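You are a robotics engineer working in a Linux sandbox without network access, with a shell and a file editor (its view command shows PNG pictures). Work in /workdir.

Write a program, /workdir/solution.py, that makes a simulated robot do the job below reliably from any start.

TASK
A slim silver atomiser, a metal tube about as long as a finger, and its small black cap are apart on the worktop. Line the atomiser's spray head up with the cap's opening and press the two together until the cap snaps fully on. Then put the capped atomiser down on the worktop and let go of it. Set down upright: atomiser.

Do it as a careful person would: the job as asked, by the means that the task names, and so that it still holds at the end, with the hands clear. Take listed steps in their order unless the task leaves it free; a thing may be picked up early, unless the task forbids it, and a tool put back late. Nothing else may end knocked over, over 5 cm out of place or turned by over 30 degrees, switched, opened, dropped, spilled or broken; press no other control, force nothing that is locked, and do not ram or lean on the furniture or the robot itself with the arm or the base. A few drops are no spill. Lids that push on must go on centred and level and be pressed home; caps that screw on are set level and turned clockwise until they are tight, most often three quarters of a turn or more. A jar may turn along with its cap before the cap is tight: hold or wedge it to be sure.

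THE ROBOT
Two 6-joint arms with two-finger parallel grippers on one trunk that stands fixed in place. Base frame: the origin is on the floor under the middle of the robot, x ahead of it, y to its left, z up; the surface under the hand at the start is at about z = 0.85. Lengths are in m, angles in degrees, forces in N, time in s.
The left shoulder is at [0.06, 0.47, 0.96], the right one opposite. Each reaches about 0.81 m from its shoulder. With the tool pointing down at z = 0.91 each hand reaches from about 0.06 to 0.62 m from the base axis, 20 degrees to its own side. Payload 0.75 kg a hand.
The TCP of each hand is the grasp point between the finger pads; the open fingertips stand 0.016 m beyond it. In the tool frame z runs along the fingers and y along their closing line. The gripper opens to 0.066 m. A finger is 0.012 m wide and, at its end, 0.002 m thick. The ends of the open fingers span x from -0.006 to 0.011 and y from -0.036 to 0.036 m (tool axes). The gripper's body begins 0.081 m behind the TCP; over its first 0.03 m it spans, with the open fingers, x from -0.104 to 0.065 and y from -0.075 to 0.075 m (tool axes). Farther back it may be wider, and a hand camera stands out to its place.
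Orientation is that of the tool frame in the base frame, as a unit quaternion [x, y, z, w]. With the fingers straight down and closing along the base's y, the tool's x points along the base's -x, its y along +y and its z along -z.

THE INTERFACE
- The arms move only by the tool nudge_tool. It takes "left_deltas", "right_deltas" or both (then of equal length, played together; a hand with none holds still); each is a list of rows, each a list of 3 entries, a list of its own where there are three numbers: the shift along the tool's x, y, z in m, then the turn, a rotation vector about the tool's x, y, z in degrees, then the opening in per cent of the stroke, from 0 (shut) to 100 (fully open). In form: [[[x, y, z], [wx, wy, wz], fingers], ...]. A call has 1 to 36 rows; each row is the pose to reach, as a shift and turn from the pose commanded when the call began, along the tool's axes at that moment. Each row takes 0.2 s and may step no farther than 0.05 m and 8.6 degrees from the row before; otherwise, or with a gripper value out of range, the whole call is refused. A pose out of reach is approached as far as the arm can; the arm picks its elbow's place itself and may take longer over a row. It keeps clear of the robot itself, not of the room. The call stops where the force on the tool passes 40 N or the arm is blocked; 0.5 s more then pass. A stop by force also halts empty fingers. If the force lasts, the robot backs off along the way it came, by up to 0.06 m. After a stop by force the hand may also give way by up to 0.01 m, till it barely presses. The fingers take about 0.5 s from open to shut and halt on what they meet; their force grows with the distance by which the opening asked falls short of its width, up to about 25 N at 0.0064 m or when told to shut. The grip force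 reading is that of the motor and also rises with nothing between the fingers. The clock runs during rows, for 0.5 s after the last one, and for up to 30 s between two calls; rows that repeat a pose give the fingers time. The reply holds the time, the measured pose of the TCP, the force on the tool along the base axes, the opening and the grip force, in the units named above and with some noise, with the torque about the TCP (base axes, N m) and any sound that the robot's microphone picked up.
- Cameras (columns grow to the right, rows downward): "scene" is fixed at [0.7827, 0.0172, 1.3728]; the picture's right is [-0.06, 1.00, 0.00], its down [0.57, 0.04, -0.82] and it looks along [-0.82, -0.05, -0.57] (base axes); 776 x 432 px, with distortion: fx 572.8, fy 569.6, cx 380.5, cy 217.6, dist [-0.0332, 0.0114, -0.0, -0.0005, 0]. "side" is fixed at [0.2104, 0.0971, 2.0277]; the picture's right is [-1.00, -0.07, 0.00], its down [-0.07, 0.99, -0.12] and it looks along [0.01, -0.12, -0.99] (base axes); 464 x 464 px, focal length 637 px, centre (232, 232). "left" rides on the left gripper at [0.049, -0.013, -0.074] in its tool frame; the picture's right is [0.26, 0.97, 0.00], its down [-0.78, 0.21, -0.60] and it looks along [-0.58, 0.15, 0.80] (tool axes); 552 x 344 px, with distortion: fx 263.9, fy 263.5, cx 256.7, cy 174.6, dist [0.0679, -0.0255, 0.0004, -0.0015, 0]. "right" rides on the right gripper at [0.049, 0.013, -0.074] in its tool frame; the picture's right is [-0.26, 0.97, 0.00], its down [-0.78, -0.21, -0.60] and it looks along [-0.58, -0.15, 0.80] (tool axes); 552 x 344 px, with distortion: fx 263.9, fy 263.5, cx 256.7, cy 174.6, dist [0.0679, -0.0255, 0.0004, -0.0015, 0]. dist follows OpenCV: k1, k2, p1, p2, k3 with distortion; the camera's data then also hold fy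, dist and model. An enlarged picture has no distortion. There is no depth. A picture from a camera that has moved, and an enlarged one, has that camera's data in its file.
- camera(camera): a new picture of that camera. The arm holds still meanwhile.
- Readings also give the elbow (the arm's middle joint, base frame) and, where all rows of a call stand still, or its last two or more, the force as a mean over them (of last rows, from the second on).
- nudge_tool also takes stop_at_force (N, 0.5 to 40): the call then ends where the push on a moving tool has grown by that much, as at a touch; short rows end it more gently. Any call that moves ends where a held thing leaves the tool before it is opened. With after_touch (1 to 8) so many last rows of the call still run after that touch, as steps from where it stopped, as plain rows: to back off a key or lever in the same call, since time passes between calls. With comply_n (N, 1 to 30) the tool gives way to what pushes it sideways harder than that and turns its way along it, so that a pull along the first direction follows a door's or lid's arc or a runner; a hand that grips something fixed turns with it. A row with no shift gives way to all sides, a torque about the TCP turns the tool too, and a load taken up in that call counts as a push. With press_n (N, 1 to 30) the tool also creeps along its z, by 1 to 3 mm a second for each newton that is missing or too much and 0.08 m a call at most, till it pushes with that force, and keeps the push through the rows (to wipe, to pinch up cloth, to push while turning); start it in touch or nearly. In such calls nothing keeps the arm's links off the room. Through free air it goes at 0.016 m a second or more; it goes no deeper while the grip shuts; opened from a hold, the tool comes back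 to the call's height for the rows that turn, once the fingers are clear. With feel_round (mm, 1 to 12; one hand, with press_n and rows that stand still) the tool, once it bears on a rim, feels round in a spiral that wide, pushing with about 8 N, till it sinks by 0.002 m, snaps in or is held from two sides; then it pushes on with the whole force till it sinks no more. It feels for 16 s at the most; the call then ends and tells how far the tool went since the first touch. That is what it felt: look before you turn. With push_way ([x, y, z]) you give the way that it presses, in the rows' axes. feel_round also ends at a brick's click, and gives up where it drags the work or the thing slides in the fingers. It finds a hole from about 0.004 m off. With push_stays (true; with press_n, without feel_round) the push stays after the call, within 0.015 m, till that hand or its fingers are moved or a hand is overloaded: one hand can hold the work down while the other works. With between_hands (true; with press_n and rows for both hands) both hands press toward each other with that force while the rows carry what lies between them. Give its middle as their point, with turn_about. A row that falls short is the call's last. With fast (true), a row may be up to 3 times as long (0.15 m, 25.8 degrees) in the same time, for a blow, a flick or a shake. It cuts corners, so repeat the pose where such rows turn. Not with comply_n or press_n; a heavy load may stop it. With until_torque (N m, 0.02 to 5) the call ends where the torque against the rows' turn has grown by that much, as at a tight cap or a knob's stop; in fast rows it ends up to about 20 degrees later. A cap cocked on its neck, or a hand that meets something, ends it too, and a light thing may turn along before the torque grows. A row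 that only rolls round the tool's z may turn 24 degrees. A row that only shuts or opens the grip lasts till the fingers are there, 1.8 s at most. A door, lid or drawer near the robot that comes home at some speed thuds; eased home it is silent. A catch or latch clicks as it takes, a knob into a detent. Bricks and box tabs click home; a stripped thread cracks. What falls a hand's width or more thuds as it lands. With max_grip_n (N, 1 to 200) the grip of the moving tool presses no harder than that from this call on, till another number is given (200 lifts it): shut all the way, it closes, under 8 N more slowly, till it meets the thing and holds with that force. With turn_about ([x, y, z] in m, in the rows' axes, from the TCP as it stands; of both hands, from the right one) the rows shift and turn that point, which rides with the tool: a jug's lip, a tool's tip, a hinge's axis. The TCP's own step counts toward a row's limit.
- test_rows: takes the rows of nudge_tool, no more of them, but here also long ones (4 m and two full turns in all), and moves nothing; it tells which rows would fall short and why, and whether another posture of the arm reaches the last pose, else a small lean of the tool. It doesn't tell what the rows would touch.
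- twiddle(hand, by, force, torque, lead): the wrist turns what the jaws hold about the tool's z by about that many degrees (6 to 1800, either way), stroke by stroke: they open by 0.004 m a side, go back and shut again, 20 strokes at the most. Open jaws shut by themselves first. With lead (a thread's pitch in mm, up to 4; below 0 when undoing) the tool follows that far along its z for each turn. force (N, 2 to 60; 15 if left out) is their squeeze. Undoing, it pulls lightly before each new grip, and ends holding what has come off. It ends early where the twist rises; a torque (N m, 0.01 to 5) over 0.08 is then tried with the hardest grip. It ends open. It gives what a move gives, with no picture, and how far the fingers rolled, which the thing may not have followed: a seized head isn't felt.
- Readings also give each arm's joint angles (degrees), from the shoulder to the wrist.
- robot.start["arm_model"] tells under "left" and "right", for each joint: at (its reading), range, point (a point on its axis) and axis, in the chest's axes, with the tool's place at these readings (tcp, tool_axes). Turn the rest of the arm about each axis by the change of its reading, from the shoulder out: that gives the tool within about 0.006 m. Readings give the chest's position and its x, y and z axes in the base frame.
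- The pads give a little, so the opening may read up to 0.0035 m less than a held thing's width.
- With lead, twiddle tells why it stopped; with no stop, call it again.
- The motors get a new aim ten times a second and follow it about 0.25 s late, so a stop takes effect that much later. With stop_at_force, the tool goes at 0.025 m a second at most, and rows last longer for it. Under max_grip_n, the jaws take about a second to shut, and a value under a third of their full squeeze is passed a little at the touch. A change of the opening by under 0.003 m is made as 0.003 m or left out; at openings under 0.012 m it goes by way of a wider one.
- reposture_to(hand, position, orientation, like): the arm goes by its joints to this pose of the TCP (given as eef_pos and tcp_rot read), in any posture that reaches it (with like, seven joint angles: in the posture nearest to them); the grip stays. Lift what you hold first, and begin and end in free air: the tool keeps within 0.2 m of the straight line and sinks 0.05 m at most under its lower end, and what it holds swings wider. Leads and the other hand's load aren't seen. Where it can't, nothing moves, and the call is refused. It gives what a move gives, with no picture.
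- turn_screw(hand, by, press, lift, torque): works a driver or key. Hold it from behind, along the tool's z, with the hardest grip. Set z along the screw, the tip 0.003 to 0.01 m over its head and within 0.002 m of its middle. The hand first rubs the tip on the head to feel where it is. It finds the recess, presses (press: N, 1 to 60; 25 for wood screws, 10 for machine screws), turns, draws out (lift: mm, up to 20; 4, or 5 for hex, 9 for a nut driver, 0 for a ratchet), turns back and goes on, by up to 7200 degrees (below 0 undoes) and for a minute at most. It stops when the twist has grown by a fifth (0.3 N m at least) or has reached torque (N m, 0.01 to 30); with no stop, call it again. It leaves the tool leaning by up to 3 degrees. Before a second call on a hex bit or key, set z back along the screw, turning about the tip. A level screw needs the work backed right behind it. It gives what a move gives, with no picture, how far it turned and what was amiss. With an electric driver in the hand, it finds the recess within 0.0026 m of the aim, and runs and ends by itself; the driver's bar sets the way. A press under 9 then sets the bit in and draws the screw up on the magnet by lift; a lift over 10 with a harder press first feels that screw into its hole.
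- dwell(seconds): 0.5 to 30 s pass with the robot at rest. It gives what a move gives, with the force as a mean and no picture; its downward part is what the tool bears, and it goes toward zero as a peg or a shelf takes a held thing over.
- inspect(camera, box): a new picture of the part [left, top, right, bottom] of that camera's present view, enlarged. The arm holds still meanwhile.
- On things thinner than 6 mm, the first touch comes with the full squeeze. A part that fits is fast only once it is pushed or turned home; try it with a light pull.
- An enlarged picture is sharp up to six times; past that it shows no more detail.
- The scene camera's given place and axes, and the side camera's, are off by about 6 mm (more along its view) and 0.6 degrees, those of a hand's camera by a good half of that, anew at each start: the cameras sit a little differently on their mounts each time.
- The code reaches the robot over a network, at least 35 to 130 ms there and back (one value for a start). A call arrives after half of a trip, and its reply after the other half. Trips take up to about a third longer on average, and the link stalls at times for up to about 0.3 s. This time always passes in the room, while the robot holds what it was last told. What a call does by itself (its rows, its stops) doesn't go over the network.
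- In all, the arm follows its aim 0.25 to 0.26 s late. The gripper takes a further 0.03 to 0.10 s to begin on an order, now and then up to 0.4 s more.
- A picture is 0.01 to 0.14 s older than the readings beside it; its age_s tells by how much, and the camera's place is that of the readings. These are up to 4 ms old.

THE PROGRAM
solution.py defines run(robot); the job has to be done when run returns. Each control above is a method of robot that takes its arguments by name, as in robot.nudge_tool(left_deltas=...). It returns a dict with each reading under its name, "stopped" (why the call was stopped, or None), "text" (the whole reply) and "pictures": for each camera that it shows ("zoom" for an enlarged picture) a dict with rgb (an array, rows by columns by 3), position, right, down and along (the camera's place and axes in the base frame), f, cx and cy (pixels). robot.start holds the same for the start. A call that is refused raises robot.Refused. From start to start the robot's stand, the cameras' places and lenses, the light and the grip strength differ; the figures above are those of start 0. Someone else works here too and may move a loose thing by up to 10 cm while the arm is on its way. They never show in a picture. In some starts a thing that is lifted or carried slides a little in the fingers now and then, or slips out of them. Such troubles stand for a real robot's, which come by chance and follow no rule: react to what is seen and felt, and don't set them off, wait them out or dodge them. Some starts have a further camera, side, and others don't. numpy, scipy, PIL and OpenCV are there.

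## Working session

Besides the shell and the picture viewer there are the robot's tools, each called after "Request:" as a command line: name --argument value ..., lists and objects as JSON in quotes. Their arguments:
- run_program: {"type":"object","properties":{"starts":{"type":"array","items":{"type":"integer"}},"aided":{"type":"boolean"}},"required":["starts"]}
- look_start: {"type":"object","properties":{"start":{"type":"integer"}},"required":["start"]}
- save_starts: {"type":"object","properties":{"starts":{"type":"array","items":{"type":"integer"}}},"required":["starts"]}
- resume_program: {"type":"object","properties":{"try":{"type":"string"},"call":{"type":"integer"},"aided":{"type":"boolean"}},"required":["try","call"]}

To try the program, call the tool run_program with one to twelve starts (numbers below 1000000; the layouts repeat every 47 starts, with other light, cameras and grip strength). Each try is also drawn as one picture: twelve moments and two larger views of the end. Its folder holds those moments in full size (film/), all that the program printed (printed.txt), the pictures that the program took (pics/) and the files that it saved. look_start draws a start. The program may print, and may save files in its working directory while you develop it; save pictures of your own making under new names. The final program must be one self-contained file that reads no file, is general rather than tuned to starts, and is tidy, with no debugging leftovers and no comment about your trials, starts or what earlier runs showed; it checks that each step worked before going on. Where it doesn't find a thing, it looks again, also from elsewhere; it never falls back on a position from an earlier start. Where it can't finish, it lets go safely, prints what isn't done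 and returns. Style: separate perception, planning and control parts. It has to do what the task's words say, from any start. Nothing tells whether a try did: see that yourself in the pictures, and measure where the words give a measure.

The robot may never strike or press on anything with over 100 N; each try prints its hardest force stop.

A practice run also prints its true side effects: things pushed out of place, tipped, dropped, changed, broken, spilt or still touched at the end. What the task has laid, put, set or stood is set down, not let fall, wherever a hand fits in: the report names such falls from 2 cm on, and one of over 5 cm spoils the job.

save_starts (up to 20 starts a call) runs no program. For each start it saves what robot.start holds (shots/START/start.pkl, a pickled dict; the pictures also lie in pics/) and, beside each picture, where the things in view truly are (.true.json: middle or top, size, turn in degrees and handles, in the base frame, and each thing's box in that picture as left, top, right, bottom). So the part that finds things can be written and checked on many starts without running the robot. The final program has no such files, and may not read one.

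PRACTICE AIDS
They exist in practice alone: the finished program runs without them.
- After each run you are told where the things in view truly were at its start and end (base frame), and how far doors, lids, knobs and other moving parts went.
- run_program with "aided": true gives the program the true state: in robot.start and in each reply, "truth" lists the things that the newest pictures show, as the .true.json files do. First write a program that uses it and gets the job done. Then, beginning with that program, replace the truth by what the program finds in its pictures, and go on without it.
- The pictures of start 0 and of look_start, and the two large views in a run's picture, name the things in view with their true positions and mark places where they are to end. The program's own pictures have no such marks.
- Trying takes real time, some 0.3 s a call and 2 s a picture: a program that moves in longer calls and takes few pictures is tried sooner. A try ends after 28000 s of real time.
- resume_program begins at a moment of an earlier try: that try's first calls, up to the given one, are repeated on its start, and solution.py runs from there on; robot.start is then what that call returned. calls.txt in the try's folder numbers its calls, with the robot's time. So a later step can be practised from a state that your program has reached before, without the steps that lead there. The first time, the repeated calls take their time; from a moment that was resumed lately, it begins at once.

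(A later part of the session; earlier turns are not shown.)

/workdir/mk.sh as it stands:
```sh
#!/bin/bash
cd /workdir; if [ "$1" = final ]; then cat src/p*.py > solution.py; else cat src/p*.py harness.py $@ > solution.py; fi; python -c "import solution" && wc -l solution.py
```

```bash
cd /workdir; cat src/p5_arm.py; cat sm.sh tr.sh ed.py
```

```text
# ======================================================================================== control

class Mishap(Exception):
    """A step did not work out. The job goes on from what is then seen and felt."""


class Link:
    """The robot with its latest readings. The cap is heard to snap as it takes, and to pop as it comes loose."""

    def __init__(self, robot):
        self.robot = robot
        self.reading = robot.start
        self.snapped = False

    def call(self, control, **arguments):
        try:
            reply = getattr(self.robot, control)(**arguments)
        except self.robot.Refused as refusal:
            raise Mishap(f"{control} was refused: {refusal}") from refusal
        if "left_eef_pos" in reply:
            self.reading = reply
        for sound in re.findall(r"snap|pop", " ".join(re.findall(r"heard.*", reply["text"]))):
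            self.snapped = sound == "snap"
        return reply


class Arm:
    """Moves one hand along joint paths, aiming ahead by what the soft joints lose to friction and load."""

    SAG = np.radians([0, -0.35, 0, 0, 0, 0])
    FRICTION = np.radians([0.08, 0.8, 0.25, 0.1, 0.1, 0.05])
    STIFFNESS = np.array([200.0, 216.0, 380.0, 60.0, 165.0, 60.0])

    def __init__(self, link, side):
        self.link, self.side = link, side
        self.kinematics = Kinematics(link.robot.start, side)
        self.aim = self.kinematics.pose(self.joints + self.SAG)
        self.opening = 100.0

    def read(self, name):
        return np.array(self.link.reading[f"{self.side}_{name}"], float)

    @property
    def frame(self):
        return Frame(self.read("eef_pos"), Rotation.from_quat(self.read("tcp_rot")).as_matrix())

    @property
    def joints(self):
        return self.kinematics.approach(self.frame, np.radians(self.read("joint angles"))[Kinematics.JOINTS])[0]

    @property
    def width(self):
        return float(self.read("gripper_width"))

    @property
    def fingers(self):
        return Fingers(self.frame, self.width)

    def send(self, aims, **options):
        """Play the frames as rows. Returns the last reply."""
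        for first in range(0, len(aims), 36):
            batch = aims[first:first + 36]
            steps = [self.aim.inverse() @ aim for aim in batch]
            rows = [[step.p.tolist(), np.degrees(rotvec(step.R)).tolist(), self.opening] for step in steps]
            reply = self.link.call("nudge_tool", **{f"{self.side}_deltas": rows}, **options)
            self.aim = self.frame if reply["stopped"] else batch[-1]
            if reply["stopped"]:
                break
        return reply

    def rows_through(self, aims, stride=0.03):
        """Frames through the joint aims, close enough together to be rows."""
        frames, joints = [self.aim], self.kinematics.approach(self.aim, self.joints)[0]
        for aim in aims:
            for count in range(1, 200):
                more = [self.kinematics.pose(joints + (aim - joints) * k / count) for k in range(1, count + 1)]
                pairs = zip(frames[-1:] + more, more)
                if all(distance(a.p, b.p) < stride and a.angle_to(b) < 8 * DEG for a, b in pairs):
                    break
            frames, joints = frames + more, aim
        return frames[1:]

    def follow(self, path, force=(0, 0, 0), free=True):
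        """Go along a joint path and push with the force at its end.

        Rows are relative, so after a move through free air the aim is tied anew to where the hand came to rest.
        """
        way, last, aims = np.zeros(6), self.joints, []
        for joints in path:
            way, last = np.clip(way + (joints - last) / (0.08 * DEG), -1, 1), joints
            aims.append(joints + self.SAG + way * self.FRICTION)
        aims[-1] = aims[-1] + self.kinematics.chain(last)[1][:3].T @ force / self.STIFFNESS
        rows = self.rows_through(aims)
        reply = self.send(rows + rows[-1:])
        if free and reply["stopped"]:
            raise Mishap(f"the {self.side} arm was stopped: {reply['stopped']}")
        if free:
            joints = self.joints
            lead = np.clip(aims[-1] - self.SAG - joints, -self.FRICTION, self.FRICTION)
            self.aim = self.kinematics.pose(joints + self.SAG + np.where(np.abs(way) == 1, way * self.FRICTION, lead))

    def line_through(self, targets, step):
        start, joints, path = self.frame, self.joints, []
        for target in targets:
            twist = rotvec(target.R @ start.R.T)
            count = int(np.ceil(max(1, distance(target.p, start.p) / step, start.angle_to(target) / (4 * DEG))))
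            for share in np.arange(1, count + 1) / count:
                frame = Frame(start.p + share * (target.p - start.p), turn(share * twist) @ start.R)
                joints = self.kinematics.approach(frame, joints)[0]
                path.append(joints)
            start = target
        return path

    def move(self, *targets, step=0.015):
        """Go straight from target to target through free air."""
        self.follow(self.line_through(targets, step))

    def shift(self, by):
        self.move(self.frame.shifted(by))

    def press(self, force):
        """Push with this force on what the hand bears on; no force eases off."""
        self.follow([self.joints], np.asarray(force, float), free=False)

    def lower_to_touch(self, at_most, way=-UP, start=None, step=4.5 * MM):
        """Go down in short steps till the hand lags or the force grows, then ease off. Tells whether it touched.

        Till the hand has been seen to go freely, a lag may only be the joints' friction.
        """
        start, stalled, friction = start or self.frame, 0.0, np.inf
        for count in range(1, int(at_most / step) + 3):
            before = self.frame.p
            self.follow(self.line_through([start.shifted(count * step * way)], step / 2), free=False)
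            lost, force = step - (self.frame.p - before) @ way, -self.read("ft_force") @ way
            stalled = stalled + lost if lost > step / 2 and count > 1 else 0.0
            touched = stalled > (1.3 * step + MM if friction < np.inf else 0.012) or stalled > 0 and force > friction + 6
            if touched:
                break
            if lost < step / 3:
                friction = min(force, friction + 1)
        self.press(np.zeros(3))
        return touched

    def feel_round(self, force, way):
        """Search in a small spiral till what the hand holds sinks, push on, and ease off."""
        self.send([self.aim] * 10, press_n=force, feel_round=5, push_way=(self.aim.R.T @ way).tolist())
        self.aim = self.frame
        self.press(np.zeros(3))

    def set_opening(self, opening):
        self.opening = float(opening)
        self.send([self.aim] * 3)


class Hand(Arm):
    """An arm with its camera and the part that it holds, which is kept in the tool's frame."""

    def __init__(self, link, side):
        super().__init__(link, side)
        self.camera = Camera(link, side, self)
        self.held = None
        self.other = None
        # Free places on the worktop for this hand's part, best first.
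        self.spots = None

    @property
    def hull(self):
        return Hull(self.frame, self.held)

    @property
    def load(self):
        self.check_hold()
        return self.frame @ self.held

    def check_hold(self):
        if self.held and not 1.3 * RADIUS < self.width < 2.5 * RADIUS:
            name, self.held = self.held.shape.name, None
            raise Mishap(f"the {name} is not in the {self.side} hand")

    def send(self, aims, **options):
        reply = super().send(aims, **options)
        self.check_hold()
        return reply

    def swing_to(self, frame):
        """Go to a far or much turned frame, keeping clear of the worktop and the other hand."""
        goal, other = self.kinematics.posture(frame), self.other.hull
        if goal is None:
            raise Mishap(f"the {self.side} arm does not reach its goal")
        ends = [self.hull, Hull(frame, self.held)]
        height, gap = min(0.05, *(hull.height for hull in ends)), min(0.05, *(hull.gap(other) for hull in ends))

        def keeps_clear(tool):
            hull = Hull(tool, self.held)
            return hull.height > height - 2 * MM and hull.gap(other) > gap - 5 * MM

        for _ in range(3):
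            self.follow(self.kinematics.swing(self.joints, goal, keeps_clear))
            if distance(self.frame.p, frame.p) < 0.02 and self.frame.angle_to(frame) < 4 * DEG:
                return
        raise Mishap(f"the {self.side} arm falls short of its goal")

    def move(self, *targets, **options):
        super().move(*targets, **options)
        if distance(self.frame.p, targets[-1].p) > 0.02:
            self.swing_to(targets[-1])

    def park(self):
        """Go out of the way. Tells whether that took a move."""
        frame = parking_frame(self.kinematics)
        is_out = distance(self.frame.p, frame.p) > 0.03
        if is_out:
            self.swing_to(frame)
        return is_out

    def close_in(self, part, grip_for):
        """From the stand-off, bring the open fingers round a resting part under the camera. Returns the part as last seen."""
        def look(guess, spread):
            seen = self.camera.check(guess, spread)
            if seen is None:
                raise Mishap(f"the {part.shape.name} is no longer in front of the {self.side} hand")
            return seen, grip_for(seen)

        self.opening = 75.0
        self.move(stand_off(part, grip_for(part), 0.35))
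        part, grip = look(part, 6 * MM)
        for attempt in range(3):
            if part.standing:
                run_up = [stand_off(part, grip, 0.2)] if attempt else []
                self.move(*run_up, grip, step=6 * MM)
                part, grip = look(part, 3 * MM)
                if distance(self.frame.p, grip.p) < (3 + 1.5 * attempt) * MM:
                    return part
            else:
                self.move(Frame(level(grip.p) + max(self.frame.p[2], grip.p[2] + 0.02) * UP, grip.R))
                if not self.lower_to_touch(0.055):
                    raise Mishap(f"the {self.side} hand does not find the worktop")
                part, grip = look(part._replace(foot=part.foot + (self.frame.p - grip.p) * UP / 2), 4 * MM)
                miss = grip.p - self.frame.p
                if abs(miss @ part.axis) < 0.06 * part.length + 1.5 * MM and abs(miss @ grip.R[:, 1]) < 7 * MM:
                    return part
                self.shift(0.03 * UP)
        raise Mishap(f"the {self.side} hand does not settle round the {part.shape.name}")

    def grasp(self, part):
        """Shut the fingers, which centres the part between them."""
        local = self.frame.inverse() @ part
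        height, axis = grip_of(local)[0], unit(local.axis * [1, 0, 1])
        self.set_opening(0)
        self.held = Part(part.shape, local.at(height) * [1, 0, 1] - height * axis, axis)
        self.check_hold()

    def look_at_load(self, shapes):
        """See anew which of the shapes is held and how it sits. Tells whether it was seen and is still held well."""
        view = self.camera.close_up(self.load.ends, 0.02)
        for slack, enough in ((1, CLEARLY_SEEN + 0.05), (2.5, SEEN)):
            fits = [fit_held(view, self.load._replace(shape=shape), grip_of(self.held)[0], slack) for shape in shapes]
            seen = best_of(weigh_by_tone(view, fit) for fit in fits)
            if seen.score > enough:
                self.held = self.frame.inverse() @ seen
                return well_held(self.held)
        return False

    def let_go(self):
        """Open a little first, so that the part settles between the fingers, then draw back."""
        standing, self.held = self.load.standing, None
        self.set_opening(30)
        self.set_opening(75)
        self.shift(-0.05 * self.frame.R[:, 2] + 0.01 * UP if standing else 0.06 * UP)
#!/bin/bash
# summary of a batch
for d in /workdir/runs/$1_*; do echo "== $(basename $d) $(tail -1 $d/printed.txt | cut -c1-50) $(grep -o "heard: [a-z, ]*" $d/trace.txt | cut -c8- | tr '\n' ' ') feel:$(grep -c feel_round $d/trace.txt) last: $(grep fused $d/trace.txt | tail -1 | cut -c12-) n=$(grep -c fused $d/trace.txt)"; done
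#!/bin/bash
# tr.sh start from to : compact trace
d=$(ls -d /workdir/runs/*_start$1 | tail -1); [[ $1 == *_* ]] && d=/workdir/runs/$1
awk -v a=$2 -v b=$3 '/^[0-9]/{n=$1} n>=a && n<=b' $d/trace.txt | sed -E "s#^([0-9]+ (t[0-9]+ )?)[a-z_]+/([a-z_]+/[a-z_]+)#\1\3#; s/'atomiser cap', /C/; s/'atomiser', /A/; s/array//g; s/  +/ /g; s/ inspect//; s/\.0,/,/g" | grep -v "${4:-^zzz}" | cut -c1-150
def sub(f,a,b):
    f='/workdir/src/'+f;s=open(f).read();assert s.count(a)>=1,(f,a);open(f,'w').write(s.replace(a,b,1))
def cut(f,a,b,new):
    f='/workdir/src/'+f;s=open(f).read();i=s.index(a);j=s.index(b,i) if b else len(s);open(f,'w').write(s[:i]+new+s[j:])
```

```bash
cd /workdir; ./mk.sh
```

```text
1700 solution.py
```

Request:
run_program --starts '[100,101,102,103,104,105,106,107,108,109]'

```text
start 100: the program ran to its end; ended at 172 s after 110 calls; force stops 0; side effects: none; picture: runs/024_start100/film.png
truly, at the start (base frame, m): atomiser middle [0.417, -0.05, 0.858], turned -90.0 degrees; worktop top [0.68, -0.17, 0.85], turned -90.0 degrees; atomiser cap middle [0.45, 0.08, 0.862], turned -90.0 degrees; cereal bowl middle [0.66, 0.22, 0.884], turned -90.0 degrees; sponge middle [0.63, 0.38, 0.866]; top left drawer middle [0.542, 0.278, 0.689], slid to 0.0 (shut 0.0, open 0.4); slice of bread middle [0.679, 0.02, 0.863]; side plate middle [0.68, 0.02, 0.86], turned -90.0 degrees; dish brush middle [0.785, 0.24, 0.87], turned -87.0 degrees; kitchen scale tare button middle [0.604, -0.255, 0.869], slid to -0.0 (shut 0.0, open 0.002); sink plug middle [0.76, 0.43, 0.863], turned -90.0 degrees
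truly, at the end (base frame, m): atomiser middle [0.428, -0.039, 0.893], turned -175.0 degrees; worktop top [0.68, -0.17, 0.85], turned -90.0 degrees; atomiser cap middle [0.428, -0.039, 0.929], turned -110.0 degrees; kitchen scale tare button middle [0.604, -0.255, 0.869], slid to -0.0 (shut 0.0, open 0.002); tumbler middle [0.615, -0.39, 0.896], turned -90.0 degrees; cereal bowl middle [0.66, 0.22, 0.884], turned -90.0 degrees
truly, parts that move: top left drawer slides from 0 (shut) to 400 (open) mm: 0 at the start, 0 to 0 on the way, 0 at the end; kitchen scale tare button slides from 0 (shut) to 2 (open) mm: -0 at the start, -0 to -0 on the way, -0 at the end; top right drawer slides from 0 (shut) to 400 (open) mm: 0 at the start, 0 to 0 on the way, 0 at the end; middle right drawer slides from 0 (shut) to 400 (open) mm: 0 at the start, 0 to 0 on the way, 0 at the end
The atomiser is capped and stands on the worktop. [110]
calls 110 pics 36 cpu 26 t 171.4

start 101: the program ran to its end; ended at 244 s after 153 calls; force stops 0; side effects: none; picture: runs/024_start101/film.png
truly, at the start (base frame, m): atomiser middle [0.417, 0.0, 0.858], turned -90.0 degrees; worktop top [0.68, -0.12, 0.85], turned -90.0 degrees; atomiser cap middle [0.45, 0.13, 0.862], turned -90.0 degrees; cereal bowl middle [0.66, 0.27, 0.884], turned -90.0 degrees; sponge middle [0.63, 0.43, 0.866]; kitchen scale tare button middle [0.604, -0.205, 0.869], slid to -0.0 (shut 0.0, open 0.002); slice of bread middle [0.679, 0.069, 0.863]; side plate middle [0.68, 0.07, 0.86], turned -90.0 degrees; top left drawer middle [0.542, 0.328, 0.689], slid to 0.0 (shut 0.0, open 0.4)
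truly, at the end (base frame, m): atomiser middle [0.425, 0.004, 0.893], turned -178.0 degrees; worktop top [0.68, -0.12, 0.85], turned -90.0 degrees; atomiser cap middle [0.425, 0.004, 0.929], turned -107.0 degrees; kitchen scale tare button middle [0.604, -0.205, 0.869], slid to -0.0 (shut 0.0, open 0.002); tumbler middle [0.615, -0.34, 0.896], turned -90.0 degrees; cereal bowl middle [0.66, 0.27, 0.884], turned -90.0 degrees; mug middle [0.625, -0.51, 0.897], turned -110.0 degrees; top left drawer middle [0.542, 0.328, 0.689], slid to 0.0 (shut 0.0, open 0.4)
truly, parts that move: kitchen scale tare button slides from 0 (shut) to 2 (open) mm: -0 at the start, -0 to -0 on the way, -0 at the end; top left drawer slides from 0 (shut) to 400 (open) mm: 0 at the start, 0 to 0 on the way, 0 at the end; top right drawer slides from 0 (shut) to 400 (open) mm: 0 at the start, 0 to 0 on the way, 0 at the end; middle right drawer slides from 0 (shut) to 400 (open) mm: 0 at the start, 0 to 0 on the way, 0 at the end
Starting over: the cap has not snapped on. [92]
The atomiser is capped and stands on the worktop. [153]
calls 153 pics 54 cpu 32 t 243.6

start 102: the program ran to its end; ended at 173 s after 108 calls; force stops 0; side effects: none; picture: runs/024_start102/film.png
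truly, at the start (base frame, m): atomiser middle [0.367, -0.05, 0.858], turned -90.0 degrees; worktop top [0.63, -0.17, 0.85], turned -90.0 degrees; atomiser cap middle [0.4, 0.08, 0.862], turned -90.0 degrees; kitchen scale tare button middle [0.554, -0.255, 0.869], slid to -0.0 (shut 0.0, open 0.002); slice of bread middle [0.629, 0.019, 0.863]; side plate middle [0.63, 0.02, 0.86], turned -90.0 degrees; cereal bowl middle [0.61, 0.22, 0.884], turned -90.0 degrees; kitchen scale middle [0.64, -0.2, 0.859], turned -90.0 degrees; top right drawer middle [0.492, -0.168, 0.689], slid to 0.0 (shut 0.0, open 0.4)
truly, at the end (base frame, m): atomiser middle [0.386, -0.045, 0.893], turned -178.0 degrees; worktop top [0.63, -0.17, 0.85], turned -90.0 degrees; atomiser cap middle [0.386, -0.045, 0.929], turned -103.0 degrees; kitchen scale tare button middle [0.554, -0.255, 0.869], slid to -0.0 (shut 0.0, open 0.002); tumbler middle [0.565, -0.39, 0.896], turned -90.0 degrees; cereal bowl middle [0.61, 0.22, 0.884], turned -90.0 degrees; kitchen scale middle [0.64, -0.2, 0.859], turned -90.0 degrees; top left drawer middle [0.492, 0.278, 0.689], slid to 0.0 (shut 0.0, open 0.4); top right drawer middle [0.492, -0.168, 0.689], slid to 0.0 (shut 0.0, open 0.4); mug middle [0.575, -0.56, 0.897], turned -110.0 degrees
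truly, parts that move: kitchen scale tare button slides from 0 (shut) to 2 (open) mm: -0 at the start, -0 to -0 on the way, -0 at the end; top right drawer slides from 0 (shut) to 400 (open) mm: 0 at the start, 0 to 0 on the way, 0 at the end; top left drawer slides from 0 (shut) to 400 (open) mm: 0 at the start, 0 to 0 on the way, 0 at the end; middle right drawer slides from 0 (shut) to 400 (open) mm: 0 at the start, 0 to 0 on the way, 0 at the end; toaster cancel button slides from 0 (shut) to 2 (open) mm: -0 at the start, -0 to -0 on the way, -0 at the end
The atomiser is capped and stands on the worktop. [108]
calls 108 pics 31 cpu 21 t 173.1

start 103: the program ran to its end; ended at 172 s after 113 calls; force stops 0; side effects: none; picture: runs/024_start103/film.png
truly, at the start (base frame, m): atomiser middle [0.367, -0.1, 0.858], turned -90.0 degrees; worktop top [0.63, -0.22, 0.85], turned -90.0 degrees; atomiser cap middle [0.4, 0.03, 0.862], turned -90.0 degrees; cereal bowl middle [0.61, 0.17, 0.884], turned -90.0 degrees; kitchen scale tare button middle [0.554, -0.305, 0.869], slid to -0.0 (shut 0.0, open 0.002); slice of bread middle [0.629, -0.031, 0.863]; side plate middle [0.63, -0.03, 0.86], turned -90.0 degrees; sponge middle [0.58, 0.33, 0.866]; top left drawer middle [0.492, 0.228, 0.689], slid to 0.0 (shut 0.0, open 0.4); kitchen scale middle [0.64, -0.25, 0.859], turned -90.0 degrees; tumbler middle [0.565, -0.44, 0.896], turned -90.0 degrees; top right drawer middle [0.492, -0.218, 0.689], slid to 0.0 (shut 0.0, open 0.4); dish brush middle [0.735, 0.19, 0.87], turned -87.0 degrees
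truly, at the end (base frame, m): atomiser middle [0.379, -0.105, 0.893], turned -178.0 degrees; worktop top [0.63, -0.22, 0.85], turned -90.0 degrees; atomiser cap middle [0.379, -0.105, 0.929], turned -101.0 degrees; kitchen scale tare button middle [0.554, -0.305, 0.869], slid to -0.0 (shut 0.0, open 0.002); sponge middle [0.58, 0.33, 0.866]; tumbler middle [0.565, -0.44, 0.896], turned -90.0 degrees; cereal bowl middle [0.61, 0.17, 0.884], turned -90.0 degrees; kitchen scale middle [0.64, -0.25, 0.859], turned -90.0 degrees; top right drawer middle [0.492, -0.218, 0.689], slid to 0.0 (shut 0.0, open 0.4); top left drawer middle [0.492, 0.228, 0.689], slid to 0.0 (shut 0.0, open 0.4)
truly, parts that move: kitchen scale tare button slides from 0 (shut) to 2 (open) mm: -0 at the start, -0 to -0 on the way, -0 at the end; top left drawer slides from 0 (shut) to 400 (open) mm: 0 at the start, 0 to 0 on the way, 0 at the end; top right drawer slides from 0 (shut) to 400 (open) mm: 0 at the start, 0 to 0 on the way, 0 at the end; middle right drawer slides from 0 (shut) to 400 (open) mm: 0 at the start, 0 to 0 on the way, 0 at the end
The atomiser is capped and stands on the worktop. [113]
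calls 113 pics 38 cpu 24 t 172.1

start 104: the program ran to its end; ended at 186 s after 119 calls; force stops 0; side effects: none; picture: runs/024_start104/film.png
truly, at the start (base frame, m): atomiser middle [0.317, -0.1, 0.858], turned -90.0 degrees; worktop top [0.58, -0.22, 0.85], turned -90.0 degrees; atomiser cap middle [0.35, 0.03, 0.862], turned -90.0 degrees; kitchen scale tare button middle [0.504, -0.305, 0.869], slid to -0.0 (shut 0.0, open 0.002); cereal bowl middle [0.56, 0.17, 0.884], turned -90.0 degrees; kitchen scale middle [0.59, -0.25, 0.859], turned -90.0 degrees; tumbler middle [0.515, -0.44, 0.896], turned -90.0 degrees; slice of bread middle [0.579, -0.031, 0.863]; side plate middle [0.58, -0.03, 0.86], turned -90.0 degrees; sponge middle [0.53, 0.33, 0.866]; top right drawer middle [0.442, -0.218, 0.689], slid to 0.0 (shut 0.0, open 0.4); toaster cancel button middle [0.625, -0.44, 0.888], slid to -0.0 (shut 0.0, open 0.002); top left drawer middle [0.442, 0.228, 0.689], slid to 0.0 (shut 0.0, open 0.4); dish brush middle [0.685, 0.19, 0.87], turned -87.0 degrees; tea bag middle [0.722, -0.05, 0.854], turned -84.0 degrees; mug middle [0.525, -0.61, 0.897], turned -110.0 degrees
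truly, at the end (base frame, m): atomiser middle [0.32, -0.086, 0.893], turned 36.0 degrees; worktop top [0.58, -0.22, 0.85], turned -90.0 degrees; atomiser cap middle [0.32, -0.086, 0.929], turned -99.0 degrees; kitchen scale tare button middle [0.504, -0.305, 0.869], slid to -0.0 (shut 0.0, open 0.002); sponge middle [0.53, 0.33, 0.866]; tumbler middle [0.515, -0.44, 0.896], turned -90.0 degrees; cereal bowl middle [0.56, 0.17, 0.884], turned -90.0 degrees; kitchen scale middle [0.59, -0.25, 0.859], turned -90.0 degrees; top right drawer middle [0.442, -0.218, 0.689], slid to 0.0 (shut 0.0, open 0.4); top left drawer middle [0.442, 0.228, 0.689], slid to 0.0 (shut 0.0, open 0.4); slice of bread middle [0.579, -0.031, 0.863]; mug middle [0.525, -0.61, 0.897], turned -110.0 degrees; side plate middle [0.58, -0.03, 0.86], turned -90.0 degrees
truly, parts that move: kitchen scale tare button slides from 0 (shut) to 2 (open) mm: -0 at the start, -0 to -0 on the way, -0 at the end; top right drawer slides from 0 (shut) to 400 (open) mm: 0 at the start, 0 to 0 on the way, 0 at the end; toaster cancel button slides from 0 (shut) to 2 (open) mm: -0 at the start, -0 to -0 on the way, -0 at the end; top left drawer slides from 0 (shut) to 400 (open) mm: 0 at the start, 0 to 0 on the way, 0 at the end; middle right drawer slides from 0 (shut) to 400 (open) mm: 0 at the start, 0 to 0 on the way, 0 at the end
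Starting over: the atomiser is no longer in front of the right hand. [11]
The atomiser is capped and stands on the worktop. [119]
calls 119 pics 38 cpu 28 t 185.5

start 105: the program ran to its end; ended at 216 s after 139 calls; force stops 0; side effects: none; picture: runs/024_start105/film.png
truly, at the start (base frame, m): atomiser middle [0.417, -0.05, 0.858], turned -90.0 degrees; worktop top [0.68, -0.17, 0.85], turned -90.0 degrees; atomiser cap middle [0.45, 0.08, 0.862], turned -90.0 degrees; kitchen scale tare button middle [0.604, -0.255, 0.869], slid to -0.0 (shut 0.0, open 0.002); slice of bread middle [0.679, 0.02, 0.863]; top right drawer middle [0.542, -0.168, 0.689], slid to 0.0 (shut 0.0, open 0.4); side plate middle [0.68, 0.02, 0.86], turned -90.0 degrees; kitchen scale middle [0.69, -0.2, 0.859], turned -90.0 degrees; tumbler middle [0.615, -0.39, 0.896], turned -90.0 degrees; cereal bowl middle [0.66, 0.22, 0.884], turned -90.0 degrees
truly, at the end (base frame, m): atomiser middle [0.423, -0.044, 0.893], turned 178.0 degrees; worktop top [0.68, -0.17, 0.85], turned -90.0 degrees; atomiser cap middle [0.423, -0.044, 0.929], turned -105.0 degrees; kitchen scale tare button middle [0.604, -0.255, 0.869], slid to -0.0 (shut 0.0, open 0.002); tumbler middle [0.615, -0.39, 0.896], turned -90.0 degrees; cereal bowl middle [0.66, 0.22, 0.884], turned -90.0 degrees
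truly, parts that move: kitchen scale tare button slides from 0 (shut) to 2 (open) mm: -0 at the start, -0 to -0 on the way, -0 at the end; top right drawer slides from 0 (shut) to 400 (open) mm: 0 at the start, 0 to 0 on the way, 0 at the end; top left drawer slides from 0 (shut) to 400 (open) mm: 0 at the start, 0 to 0 on the way, 0 at the end; middle right drawer slides from 0 (shut) to 400 (open) mm: 0 at the start, 0 to 0 on the way, 0 at the end
Starting over: the atomiser is not in the right hand. [28]
The atomiser is capped and stands on the worktop. [139]
calls 139 pics 55 cpu 42 t 215.7

start 106: the program ran to its end; ended at 181 s after 113 calls; force stops 0; side effects: none; picture: runs/024_start106/film.png
truly, at the start (base frame, m): atomiser middle [0.417, 0.0, 0.858], turned -90.0 degrees; worktop top [0.68, -0.12, 0.85], turned -90.0 degrees; atomiser cap middle [0.45, 0.13, 0.862], turned -90.0 degrees; kitchen scale tare button middle [0.604, -0.205, 0.869], slid to -0.0 (shut 0.0, open 0.002); top right drawer middle [0.542, -0.118, 0.689], slid to 0.0 (shut 0.0, open 0.4); kitchen scale middle [0.69, -0.15, 0.859], turned -90.0 degrees; tumbler middle [0.615, -0.34, 0.896], turned -90.0 degrees; slice of bread middle [0.679, 0.07, 0.863]; side plate middle [0.68, 0.07, 0.86], turned -90.0 degrees; cereal bowl middle [0.66, 0.27, 0.884], turned -90.0 degrees
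truly, at the end (base frame, m): atomiser middle [0.418, 0.009, 0.893], turned -167.0 degrees; worktop top [0.68, -0.12, 0.85], turned -90.0 degrees; atomiser cap middle [0.418, 0.009, 0.929], turned -102.0 degrees; kitchen scale tare button middle [0.604, -0.205, 0.869], slid to -0.0 (shut 0.0, open 0.002); tumbler middle [0.615, -0.34, 0.896], turned -90.0 degrees; cereal bowl middle [0.66, 0.27, 0.884], turned -90.0 degrees; sponge middle [0.63, 0.43, 0.866]
truly, parts that move: kitchen scale tare button slides from 0 (shut) to 2 (open) mm: -0 at the start, -0 to -0 on the way, -0 at the end; top right drawer slides from 0 (shut) to 400 (open) mm: 0 at the start, 0 to 0 on the way, 0 at the end; top left drawer slides from 0 (shut) to 400 (open) mm: 0 at the start, 0 to 0 on the way, 0 at the end; middle right drawer slides from 0 (shut) to 400 (open) mm: 0 at the start, 0 to 0 on the way, 0 at the end
The atomiser is capped and stands on the worktop. [113]
calls 113 pics 35 cpu 23 t 180.6

start 107: the program ran to its end; ended at 183 s after 109 calls; force stops 0; side effects: none; picture: runs/024_start107/film.png
truly, at the start (base frame, m): atomiser middle [0.367, -0.05, 0.858], turned -90.0 degrees; worktop top [0.63, -0.17, 0.85], turned -90.0 degrees; atomiser cap middle [0.4, 0.08, 0.862], turned -90.0 degrees; cereal bowl middle [0.61, 0.22, 0.884], turned -90.0 degrees; slice of bread middle [0.629, 0.019, 0.863]; side plate middle [0.63, 0.02, 0.86], turned -90.0 degrees; kitchen scale tare button middle [0.554, -0.255, 0.869], slid to -0.0 (shut 0.0, open 0.002); sponge middle [0.58, 0.38, 0.866]; kitchen scale middle [0.64, -0.2, 0.859], turned -90.0 degrees; dish brush middle [0.735, 0.24, 0.87], turned -87.0 degrees
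truly, at the end (base frame, m): atomiser middle [0.375, -0.056, 0.893], turned -179.0 degrees; worktop top [0.63, -0.17, 0.85], turned -90.0 degrees; atomiser cap middle [0.375, -0.056, 0.929], turned -101.0 degrees; kitchen scale tare button middle [0.554, -0.255, 0.869], slid to -0.0 (shut 0.0, open 0.002); tumbler middle [0.565, -0.39, 0.896], turned -90.0 degrees; sponge middle [0.58, 0.38, 0.866]; cereal bowl middle [0.61, 0.22, 0.884], turned -90.0 degrees; kitchen scale middle [0.64, -0.2, 0.859], turned -90.0 degrees; top left drawer middle [0.492, 0.278, 0.689], slid to 0.0 (shut 0.0, open 0.4); mug middle [0.575, -0.56, 0.897], turned -110.0 degrees
truly, parts that move: kitchen scale tare button slides from 0 (shut) to 2 (open) mm: -0 at the start, -0 to -0 on the way, -0 at the end; top right drawer slides from 0 (shut) to 400 (open) mm: 0 at the start, 0 to 0 on the way, 0 at the end; toaster cancel button slides from 0 (shut) to 2 (open) mm: -0 at the start, -0 to -0 on the way, -0 at the end; top left drawer slides from 0 (shut) to 400 (open) mm: 0 at the start, 0 to 0 on the way, 0 at the end
The atomiser is capped and stands on the worktop. [109]
calls 109 pics 35 cpu 24 t 183.1

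start 108: the program ran to its end; ended at 173 s after 109 calls; force stops 0; side effects: none; picture: runs/024_start108/film.png
truly, at the start (base frame, m): atomiser middle [0.367, -0.1, 0.858], turned -90.0 degrees; worktop top [0.63, -0.22, 0.85], turned -90.0 degrees; atomiser cap middle [0.4, 0.03, 0.862], turned -90.0 degrees; kitchen scale tare button middle [0.554, -0.305, 0.869], slid to -0.0 (shut 0.0, open 0.002); kitchen scale middle [0.64, -0.25, 0.859], turned -90.0 degrees; tumbler middle [0.565, -0.44, 0.896], turned -90.0 degrees; cereal bowl middle [0.61, 0.17, 0.884], turned -90.0 degrees; slice of bread middle [0.629, -0.031, 0.863]; side plate middle [0.63, -0.03, 0.86], turned -90.0 degrees; top right drawer middle [0.492, -0.218, 0.689], slid to 0.0 (shut 0.0, open 0.4); sponge middle [0.58, 0.33, 0.866]; toaster cancel button middle [0.675, -0.44, 0.888], slid to -0.0 (shut 0.0, open 0.002); top left drawer middle [0.492, 0.228, 0.689], slid to 0.0 (shut 0.0, open 0.4); toaster browning dial middle [0.671, -0.5, 0.888], turned to 100.0 degrees (shut 0.0, open 250.0); dish brush middle [0.735, 0.19, 0.87], turned -87.0 degrees; mug middle [0.575, -0.61, 0.897], turned -110.0 degrees
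truly, at the end (base frame, m): atomiser middle [0.384, -0.082, 0.893], turned 175.0 degrees; worktop top [0.63, -0.22, 0.85], turned -90.0 degrees; atomiser cap middle [0.384, -0.082, 0.929], turned -96.0 degrees; kitchen scale tare button middle [0.554, -0.305, 0.869], slid to -0.0 (shut 0.0, open 0.002); sponge middle [0.58, 0.33, 0.866]; tumbler middle [0.565, -0.44, 0.896], turned -90.0 degrees; cereal bowl middle [0.61, 0.17, 0.884], turned -90.0 degrees; kitchen scale middle [0.64, -0.25, 0.859], turned -90.0 degrees; top left drawer middle [0.492, 0.228, 0.689], slid to 0.0 (shut 0.0, open 0.4); top right drawer middle [0.492, -0.218, 0.689], slid to 0.0 (shut 0.0, open 0.4)
truly, parts that move: kitchen scale tare button slides from 0 (shut) to 2 (open) mm: -0 at the start, -0 to -0 on the way, -0 at the end; top right drawer slides from 0 (shut) to 400 (open) mm: 0 at the start, 0 to 0 on the way, 0 at the end; toaster cancel button slides from 0 (shut) to 2 (open) mm: -0 at the start, -0 to -0 on the way, -0 at the end; top left drawer slides from 0 (shut) to 400 (open) mm: 0 at the start, 0 to 0 on the way, 0 at the end; toaster browning dial turns from 0 (shut) to 250 (open) degrees: 100 at the start, 100 to 100 on the way, 100 at the end; middle right drawer slides from 0 (shut) to 400 (open) mm: 0 at the start, 0 to 0 on the way, 0 at the end
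The atomiser is capped and stands on the worktop. [109]
calls 109 pics 35 cpu 22 t 172.5

start 109: the program ran to its end; ended at 205 s after 130 calls; force stops 0; side effects: none; picture: runs/024_start109/film.png
truly, at the start (base frame, m): atomiser middle [0.317, -0.1, 0.858], turned -90.0 degrees; worktop top [0.58, -0.22, 0.85], turned -90.0 degrees; atomiser cap middle [0.35, 0.03, 0.862], turned -90.0 degrees; cereal bowl middle [0.56, 0.17, 0.884], turned -90.0 degrees; kitchen scale tare button middle [0.504, -0.305, 0.869], slid to -0.0 (shut 0.0, open 0.002); slice of bread middle [0.579, -0.03, 0.863]; side plate middle [0.58, -0.03, 0.86], turned -90.0 degrees; kitchen scale middle [0.59, -0.25, 0.859], turned -90.0 degrees; sponge middle [0.53, 0.33, 0.866]; top right drawer middle [0.442, -0.218, 0.689], slid to 0.0 (shut 0.0, open 0.4)
truly, at the end (base frame, m): atomiser middle [0.329, -0.091, 0.893], turned 102.0 degrees; worktop top [0.58, -0.22, 0.85], turned -90.0 degrees; atomiser cap middle [0.329, -0.091, 0.929], turned -102.0 degrees; kitchen scale tare button middle [0.504, -0.305, 0.869], slid to -0.0 (shut 0.0, open 0.002); sponge middle [0.53, 0.33, 0.866]; tumbler middle [0.515, -0.44, 0.896], turned -90.0 degrees; cereal bowl middle [0.56, 0.17, 0.884], turned -90.0 degrees; kitchen scale middle [0.59, -0.25, 0.859], turned -90.0 degrees; top right drawer middle [0.442, -0.218, 0.689], slid to 0.0 (shut 0.0, open 0.4); top left drawer middle [0.442, 0.228, 0.689], slid to 0.0 (shut 0.0, open 0.4); slice of bread middle [0.579, -0.03, 0.863]; side plate middle [0.58, -0.03, 0.86], turned -90.0 degrees
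truly, parts that move: kitchen scale tare button slides from 0 (shut) to 2 (open) mm: -0 at the start, -0 to -0 on the way, -0 at the end; top right drawer slides from 0 (shut) to 400 (open) mm: 0 at the start, 0 to 0 on the way, 0 at the end; top left drawer slides from 0 (shut) to 400 (open) mm: 0 at the start, 0 to 0 on the way, 0 at the end; middle right drawer slides from 0 (shut) to 400 (open) mm: 0 at the start, 0 to 0 on the way, 0 at the end
Starting over: the atomiser is no longer in front of the right hand. [14]
The atomiser is capped and stands on the worktop. [130]
calls 130 pics 45 cpu 32 t 204.5
```

```bash
cd /workdir; ./sm.sh 024; ./tr.sh 101 60 125 "view\|>> true"
```

```text
== 024_start100 calls 110 pics 36 cpu 26 t 171.4 snap  feel:2 last: 2 [-0.4 -1.8  4.7] [ 0.1 -1.1] n=6
== 024_start101 calls 153 pics 54 cpu 32 t 243.6 snap  feel:4 last: 2 [-1.5  0.6  4.8] [ 0.3 -0.1] n=12
== 024_start102 calls 108 pics 31 cpu 21 t 173.1 snap  feel:0 last: 2 [ 0.5 -0.   3.9] [-0.1  1.3] n=4
== 024_start103 calls 113 pics 38 cpu 24 t 172.1 snap  feel:0 last: 2 [-0.6 -0.6  5.3] [-0.5  1.5] n=6
== 024_start104 calls 119 pics 38 cpu 28 t 185.5 snap  feel:0 last: 2 [-0.5  0.2  6.6] [ 0.7 -0.6] n=5
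== 024_start105 calls 139 pics 55 cpu 42 t 215.7 snap  feel:2 last: 2 [0.2 0.6 5.4] [-0.8  0.4] n=6
== 024_start106 calls 113 pics 35 cpu 23 t 180.6 snap  feel:0 last: 2 [-0.5  0.1  3.3] [ 0.9 -0.8] n=6
== 024_start107 calls 109 pics 35 cpu 24 t 183.1 snap  feel:2 last: 2 [0.2 0.4 3.3] [-0.6 -1.2] n=5
== 024_start108 calls 109 pics 35 cpu 22 t 172.5 snap  feel:2 last: 2 [-1.3 -1.   4.2] [-1.3  0.5] n=6
== 024_start109 calls 130 pics 45 cpu 32 t 204.5 snap  feel:0 last: 2 [-1.6 -0.9  3.5] [ 1.  -0.6] n=6
60 find_head/look left []
 fit atomis 0.58 [396.4 -21.3 897.6] [0.03 0.02 1. ] moved [-16.9 -30.5 4.6] 1.5
61 t98 look/swing_to l 8 [356.7 5.2 983.8] w 0.0144 Fz -2.7 
62 find_head/look left []
 fit atomis 0.5 [407.2 -18. 892.9] [0.05 0.01 1. ] moved [10.8 3.2 -4.8] 1.6
63 t102 move/move l 16 [406.9 -16.4 971.8] w 0.0144 Fz 6.7 
64 line_up/sight left []
 fit cap 0.68 [412.6 -19.7 962.9] [0.06 0. 1. ] moved [ 0.7 -0.1 -0.2] 0.7
 fit atomis 0.56 [402.8 -10.5 897.5] [0.02 0.02 1. ] moved [-4.4 7.5 4.6] 2.2
65 line_up/sight right []
 fit atomis 0.69 [413.7 5. 894. ] [ 0.01 -0.05 1. ] moved [-0. -0.3 0.1] 1.2
 fit cap 0.58 [424.1 -3.1 959.7] [ 0.05 -0.02 1. ] moved [1.3 5.9 1. ] 2.8
 >> fused 2 [ 9.9 -10.9 8.5] [ 2.4 -0.9]
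66 t105 move/move l 7 [395.1 -5.7 958.5] w 0.0144 Fz -2.3 
67 line_up/sight left []
 fit cap 0.63 [401. -8.9 950.2] [0.03 0. 1. ] moved [-0.1 0.1 0.4] 0.2
 fit atomis 0.55 [401.5 -12.2 896.4] [0.03 0. 1. ] moved [ 0.5 -2.5 -2.5] 1.2
68 line_up/sight right []
 fit atomis 0.51 [413.6 4.8 893.9] [ 0.01 -0.07 1. ] moved [-0.1 -0.4 -0.2] 0.8
 fit cap 0.61 [414.5 7.7 947.1] [ 0.06 -0.02 1. ] moved [ 2.9 3.4 -0.6] 4.4
 >> fused 2 [ 0.2 2. -3.3] [ 1.3 -0.5]
69 t110 move/move l 15 [394.3 -6.7 975.9] w 0.0144 Fz 6.3 
70 line_up/sight left []
 fit cap 0.66 [400.3 -9.9 967.5] [-0.01 0.03 1. ] moved [-0.2 0.1 -0.4] 0.7
 fit atomis 0.49 [399. -11.8 896.7] [0.04 0.01 1. ] moved [-1.3 -0.4 -1.3] 2.4
71 line_up/sight right []
 fit atomis 0.65 [413.7 4.5 893.7] [ 0.01 -0.05 1. ] moved [ 0.1 -0.3 -0.1] 0.9
 fit cap 0.71 [414.5 3. 962.6] [-0.02 -0.02 1. ] moved [ 2.4 1.3 -1.8] 2.2
 >> fused 2 [ 0.9 -0.2 13.4] [-2.1 0.6]
72 t112 move/move l 5 [392.9 -5.8 963.4] w 0.0144 Fz -0.8 
73 line_up/sight left []
 fit cap 0.66 [398.4 -9. 954.8] [0.04 0.01 1. ] moved [-0.1 -0.2 0.1] 0.7
 fit atomis 0.5 [402.2 -12.7 896.2] [0.03 0.01 1. ] moved [ 4.1 -1.4 -2.4] 0.6
74 line_up/sight right []
 fit atomis 0.68 [413.6 5.5 894.7] [0. 0.01 1. ] moved [-0.1 1. 0.9] 3.8
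 fit cap 0.53 [411.3 12.4 955.6] [0.07 0.02 1. ] moved [3. 3.1 2.4] 3.2
 >> fused 2 [-2.9 1.8 2.8] [ 2.7 -0.8]
75 t116 move/move l 13 [395.8 -9.2 966.8] w 0.0144 Fz 6.5 
76 line_up/sight left []
 fit cap 0.56 [400.5 -12.2 959.1] [-0.06 0.06 1. ] moved [-1.3 0.3 0.5] 3.4
 fit atomis 0.5 [401. -12.4 894.4] [ 0.04 -0.01 1. ] moved [-0.2 -0.3 -2.2] 3.4
77 line_up/sight right []
 fit atomis 0.65 [413.6 5.2 894.1] [ 0.01 -0.05 1. ] moved [-0. -0.3 -0.6] 3.8
 fit cap 0.73 [416.9 5. 956.4] [-0.03 0.01 1. ] moved [ 6. 2.7 -2.2] 4.1
 >> fused 2 [ 3.7 -2.7 5.9] [-3.5 2.8]
78 t120 move/move l 12 [393.1 -7.7 966.1] w 0.0144 Fz 6.5 
79 line_up/sight left []
 fit cap 0.65 [398.8 -10.7 957.4] [ 0.04 -0.01 1. ] moved [ 1.5 -0.4 -0.7] 3.0
 fit atomis 0.48 [403.6 -12.5 895.7] [0.03 0.01 1. ] moved [ 5.8 -1.6 -2. ] 1.8
80 line_up/sight right []
 fit atomis 0.68 [413.6 5.3 894.6] [0. 0. 1.] moved [0. 0.1 0.5] 3.3
 fit cap 0.54 [410.8 8.9 956.4] [ 0.09 -0.06 0.99] moved [3.4 2.1 0.3] 4.7
 >> fused 2 [-3.8 0.3 4.7] [ 3.7 -2.5]
81 t123 slip_on/lower_to_touch l 4 [396.9 -8.3 962.4] w 0.0144 Fz 0.9 
82 t124 slip_on/lower_to_touch l 4 [396.6 -8.4 962.1] w 0.0144 Fz 1.7 
83 t126 slip_on/lower_to_touch l 5 [396.5 -8.4 961.6] w 0.0144 Fz 9.4 
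84 t127 lower_to_touch/press l 2 [396.6 -8.3 961.8] w 0.0144 Fz 2.9 
85 t141 slip_on/feel_round l 10 [403.3 -11.4 932.2] w 0.0144 Fz -1.1 ['the left tool went since the first touch: [0.0071, -0.0017, -0.0273]', 'stopped
86 t142 feel_round/press l 2 [403.5 -11.4 932.4] w 0.0144 Fz -1.5 
87 t143 put_cap_on/press l 2 [403.5 -11.4 932.3] w 0.0144 Fz 6.6 
88 t144 put_cap_on/press l 2 [403.4 -11.3 931.7] w 0.0144 Fz 10.9 
89 t145 put_cap_on/press l 2 [403.3 -11.2 931.2] w 0.0144 Fz 15.9 
90 t146 put_cap_on/press l 2 [403.3 -11.4 930.5] w 0.0144 Fz 19.0 
91 t147 put_cap_on/press l 3 [403.6 -11. 931. ] w 0.0144 Fz 3.9 
PRINT Starting over: the cap has not snapped on.
92 t149 move/move l 6 [402.4 -9.5 974.3] w 0.0144 Fz -9.0 
93 check_grip/look_at_load right camera []
 fit atomis 0.64 [414. 3.2 893.6] [ 0. -0.04 1. ] moved [ 0.3 -1.3 0.5] 3.2
 >> look_at_load (True, 'right', ([42. , 58.6]), ([-0.7, 0.4, 14.1]))
94 check_grip/look_at_load left []
 fit cap 0.65 [408.7 -13.1 967. ] [-0.03 0.1 0.99] moved [-0.2 0.1 0.6] 0.6
 >> look_at_load (True, 'left', ([12.8, 48.7]), ([ 1.2, 0.3, 10. ]))
95 t151 move/move l 3 [ 402.7 -9.8 1004.9] w 0.0144 Fz -8.9 
96 t154 look/swing_to l 10 [ 332.3 96.5 1009.9] w 0.0144 Fz 0.8 
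97 find_head/look left []
 fit atomis 0.58 [396.7 -22.2 898.1] [-0.02 0.07 1. ] moved [-17.4 -27.9 5.1] 3.4
98 t156 look/swing_to l 7 [351.1 9.7 985. ] w 0.0144 Fz 0.3 
99 find_head/look left []
 fit atomis 0.43 [395.5 -15.7 896.8] [0.02 0.04 1. ] moved [-1.2 6.5 -1.3] 2.8
100 t160 move/move l 14 [394.1 -10.1 975.6] w 0.0144 Fz 6.1 
101 line_up/sight left []
 fit cap 0.64 [399.8 -13.3 967.3] [0. 0.06 1. ] moved [-0.1 0.1 -0.5] 0.9
 fit atomis 0.49 [399.3 -12.8 898. ] [0.02 0.04 1. ] moved [3.8 2.9 1.3] 0.3
102 line_up/sight right []
 fit atomis 0.68 [414.2 3.6 894. ] [ 0. -0.04 1. ] moved [-0.2 0.6 0.4] 0.5
 fit cap 0.7 [414. -0.8 962.2] [ 0. -0.01 1. ] moved [ 0.7 1.4 -0.9] 1.3
 >> fused 2 [-0.3 -3.6 12.8] [-0.5 0.8]
103 t162 move/move l 5 [393.8 -8.2 965.8] w 0.0144 Fz 5.5 
104 line_up/sight left []
 fit cap 0.57 [398.8 -11.4 958. ] [0. 0.05 1. ] moved [-0.7 0. 0.5] 0.7
 fit atomis 0.46 [401.9 -13.6 896.1] [0.03 0.01 1. ] moved [ 2.5 -0.8 -2.9] 2.0
105 line_up/sight right []
 fit atomis 0.65 [414.2 4.1 894.1] [ 0. -0.03 1. ] moved [-0.1 0.6 0.1] 0.7
 fit cap 0.66 [413.5 4.4 953.9] [0.02 0.01 1. ] moved [ 4.2 0.5 -2. ] 2.8
 >> fused 2 [-0.9 -0.6 4.1] [-0. 1.4]
106 t167 move/move l 13 [396.1 -7.4 967.5] w 0.0144 Fz 5.5 
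107 line_up/sight left []
 fit cap 0.6 [401.7 -10.5 959.1] [0.02 0.02 1. ] moved [ 0.6 -0.1 -0.5] 1.5
 fit atomis 0.53 [405.5 -15.7 892.7] [0.07 0. 1. ] moved [ 5.9 -3.3 -5.7] 3.9
108 line_up/sight right []
 fit atomis 0.47 [414.3 4.3 894.8] [0. 0.01 1. ] moved [0.1 0.2 0.7] 1.9
 fit cap 0.0 [406.1 9.8 960.7] [-0.05 0.02 1. ] moved [0. 0. 0.] 0.0
 >> fused 1 [-7.7 4.9 10.5] [-2.6 0.7]
109 t169 move/move l 5 [401.6 -12.2 957.7] w 0.0144 Fz -0.9 
110 line_up/sight left []
 fit cap 0.65 [406.9 -15.3 949. ] [ 0.07 -0.01 1. ] moved [ 0.2 -0.1 -0. ] 0.6
 fit atomis 0.5 [404.8 -14. 897.2] [ 0.07 -0.02 1. ] moved [-0.8 1.7 4.5] 1.6
111 line_up/sight right []
 fit atomis 0.45 [416.2 3. 895. ] [ 0.03 -0.05 1. ] moved [-0.1 0.2 0. ] 3.5
 fit cap 0.64 [418.8 5.2 947.4] [ 0.1 -0.06 0.99] moved [2.5 4.7 0.7] 4.2
 >> fused 2 [ 0.7 -1.1 -4.9] [ 2.7 -0.3]
112 t174 move/move l 16 [403. -11.8 966. ] w 0.0144 Fz 5.6 
113 line_up/sight left []
 fit cap 0.64 [408.9 -15. 957.4] [ 0.03 -0. 1. ] moved [ 0.2 -0.1 -0.1] 0.6
 fit atomis 0.51 [402.8 -13.5 897.5] [ 0.07 -0.03 1. ] moved [-1.7 0.4 -1. ] 3.1
114 line_up/sight right []
 fit atomis 0.56 [415.7 3.2 894.9] [ 0.03 -0.03 1. ] moved [-0.2 -0.2 -0.2] 0.8
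 fit cap 0.67 [421.9 4.7 955.5] [ 0.03 -0.01 1. ] moved [2.4 3.1 0.5] 2.2
 >> fused 2 [ 4.7 -1. 3.6] [-0.7 1.3]
115 t178 move/move l 13 [397.6 -11. 967.2] w 0.0144 Fz 5.8 
116 line_up/sight left []
 fit cap 0.7 [403.3 -13.9 958.5] [ 0.04 -0.02 1. ] moved [0. 0.1 0. ] 0.4
 fit atomis 0.48 [405.3 -14.5 896.1] [ 0.05 -0.03 1. ] moved [ 3.5 -1.5 -2.5] 0.6
117 line_up/sight right []
 fit atomis 0.65 [415.5 2.2 894.7] [ 0.03 -0.03 1. ] moved [ 0.2 -1.2 -0.2] 0.3
 fit cap 0.61 [415.7 7.9 957.7] [ 0.05 -0.01 1. ] moved [3.6 5.4 0.7] 1.8
 >> fused 2 [-1.5 0.6 4.8] [ 0.3 -0.1]
118 t180 slip_on/lower_to_touch l 4 [398.8 -11.7 964.1] w 0.0144 Fz 4.6 
119 t181 slip_on/lower_to_touch l 4 [398. -11.8 960.2] w 0.0144 Fz 6.5 
120 t183 slip_on/lower_to_touch l 3 [399. -10.8 956.8] w 0.0144 Fz 2.8 
121 t184 slip_on/lower_to_touch l 3 [398.8 -11.5 956.2] w 0.0144 Fz 5.7 
122 t185 slip_on/lower_to_touch l 4 [399.3 -12.5 955.6] w 0.0144 Fz 8.1 
123 t187 slip_on/lower_to_touch l 6 [398.9 -12.7 954.6] w 0.0144 Fz 6.4 
124 t188 lower_to_touch/press l 2 [399.2 -12. 951.2] w 0.0144 Fz -0.7 
125 t199 slip_on/feel_round l 10 [397.2 -13.8 941.6] w 0.0144 Fz 0.0 ['the left tool went since the first touch: [-0.0012, 0.0005, -0.0021]', 'heard: 
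```

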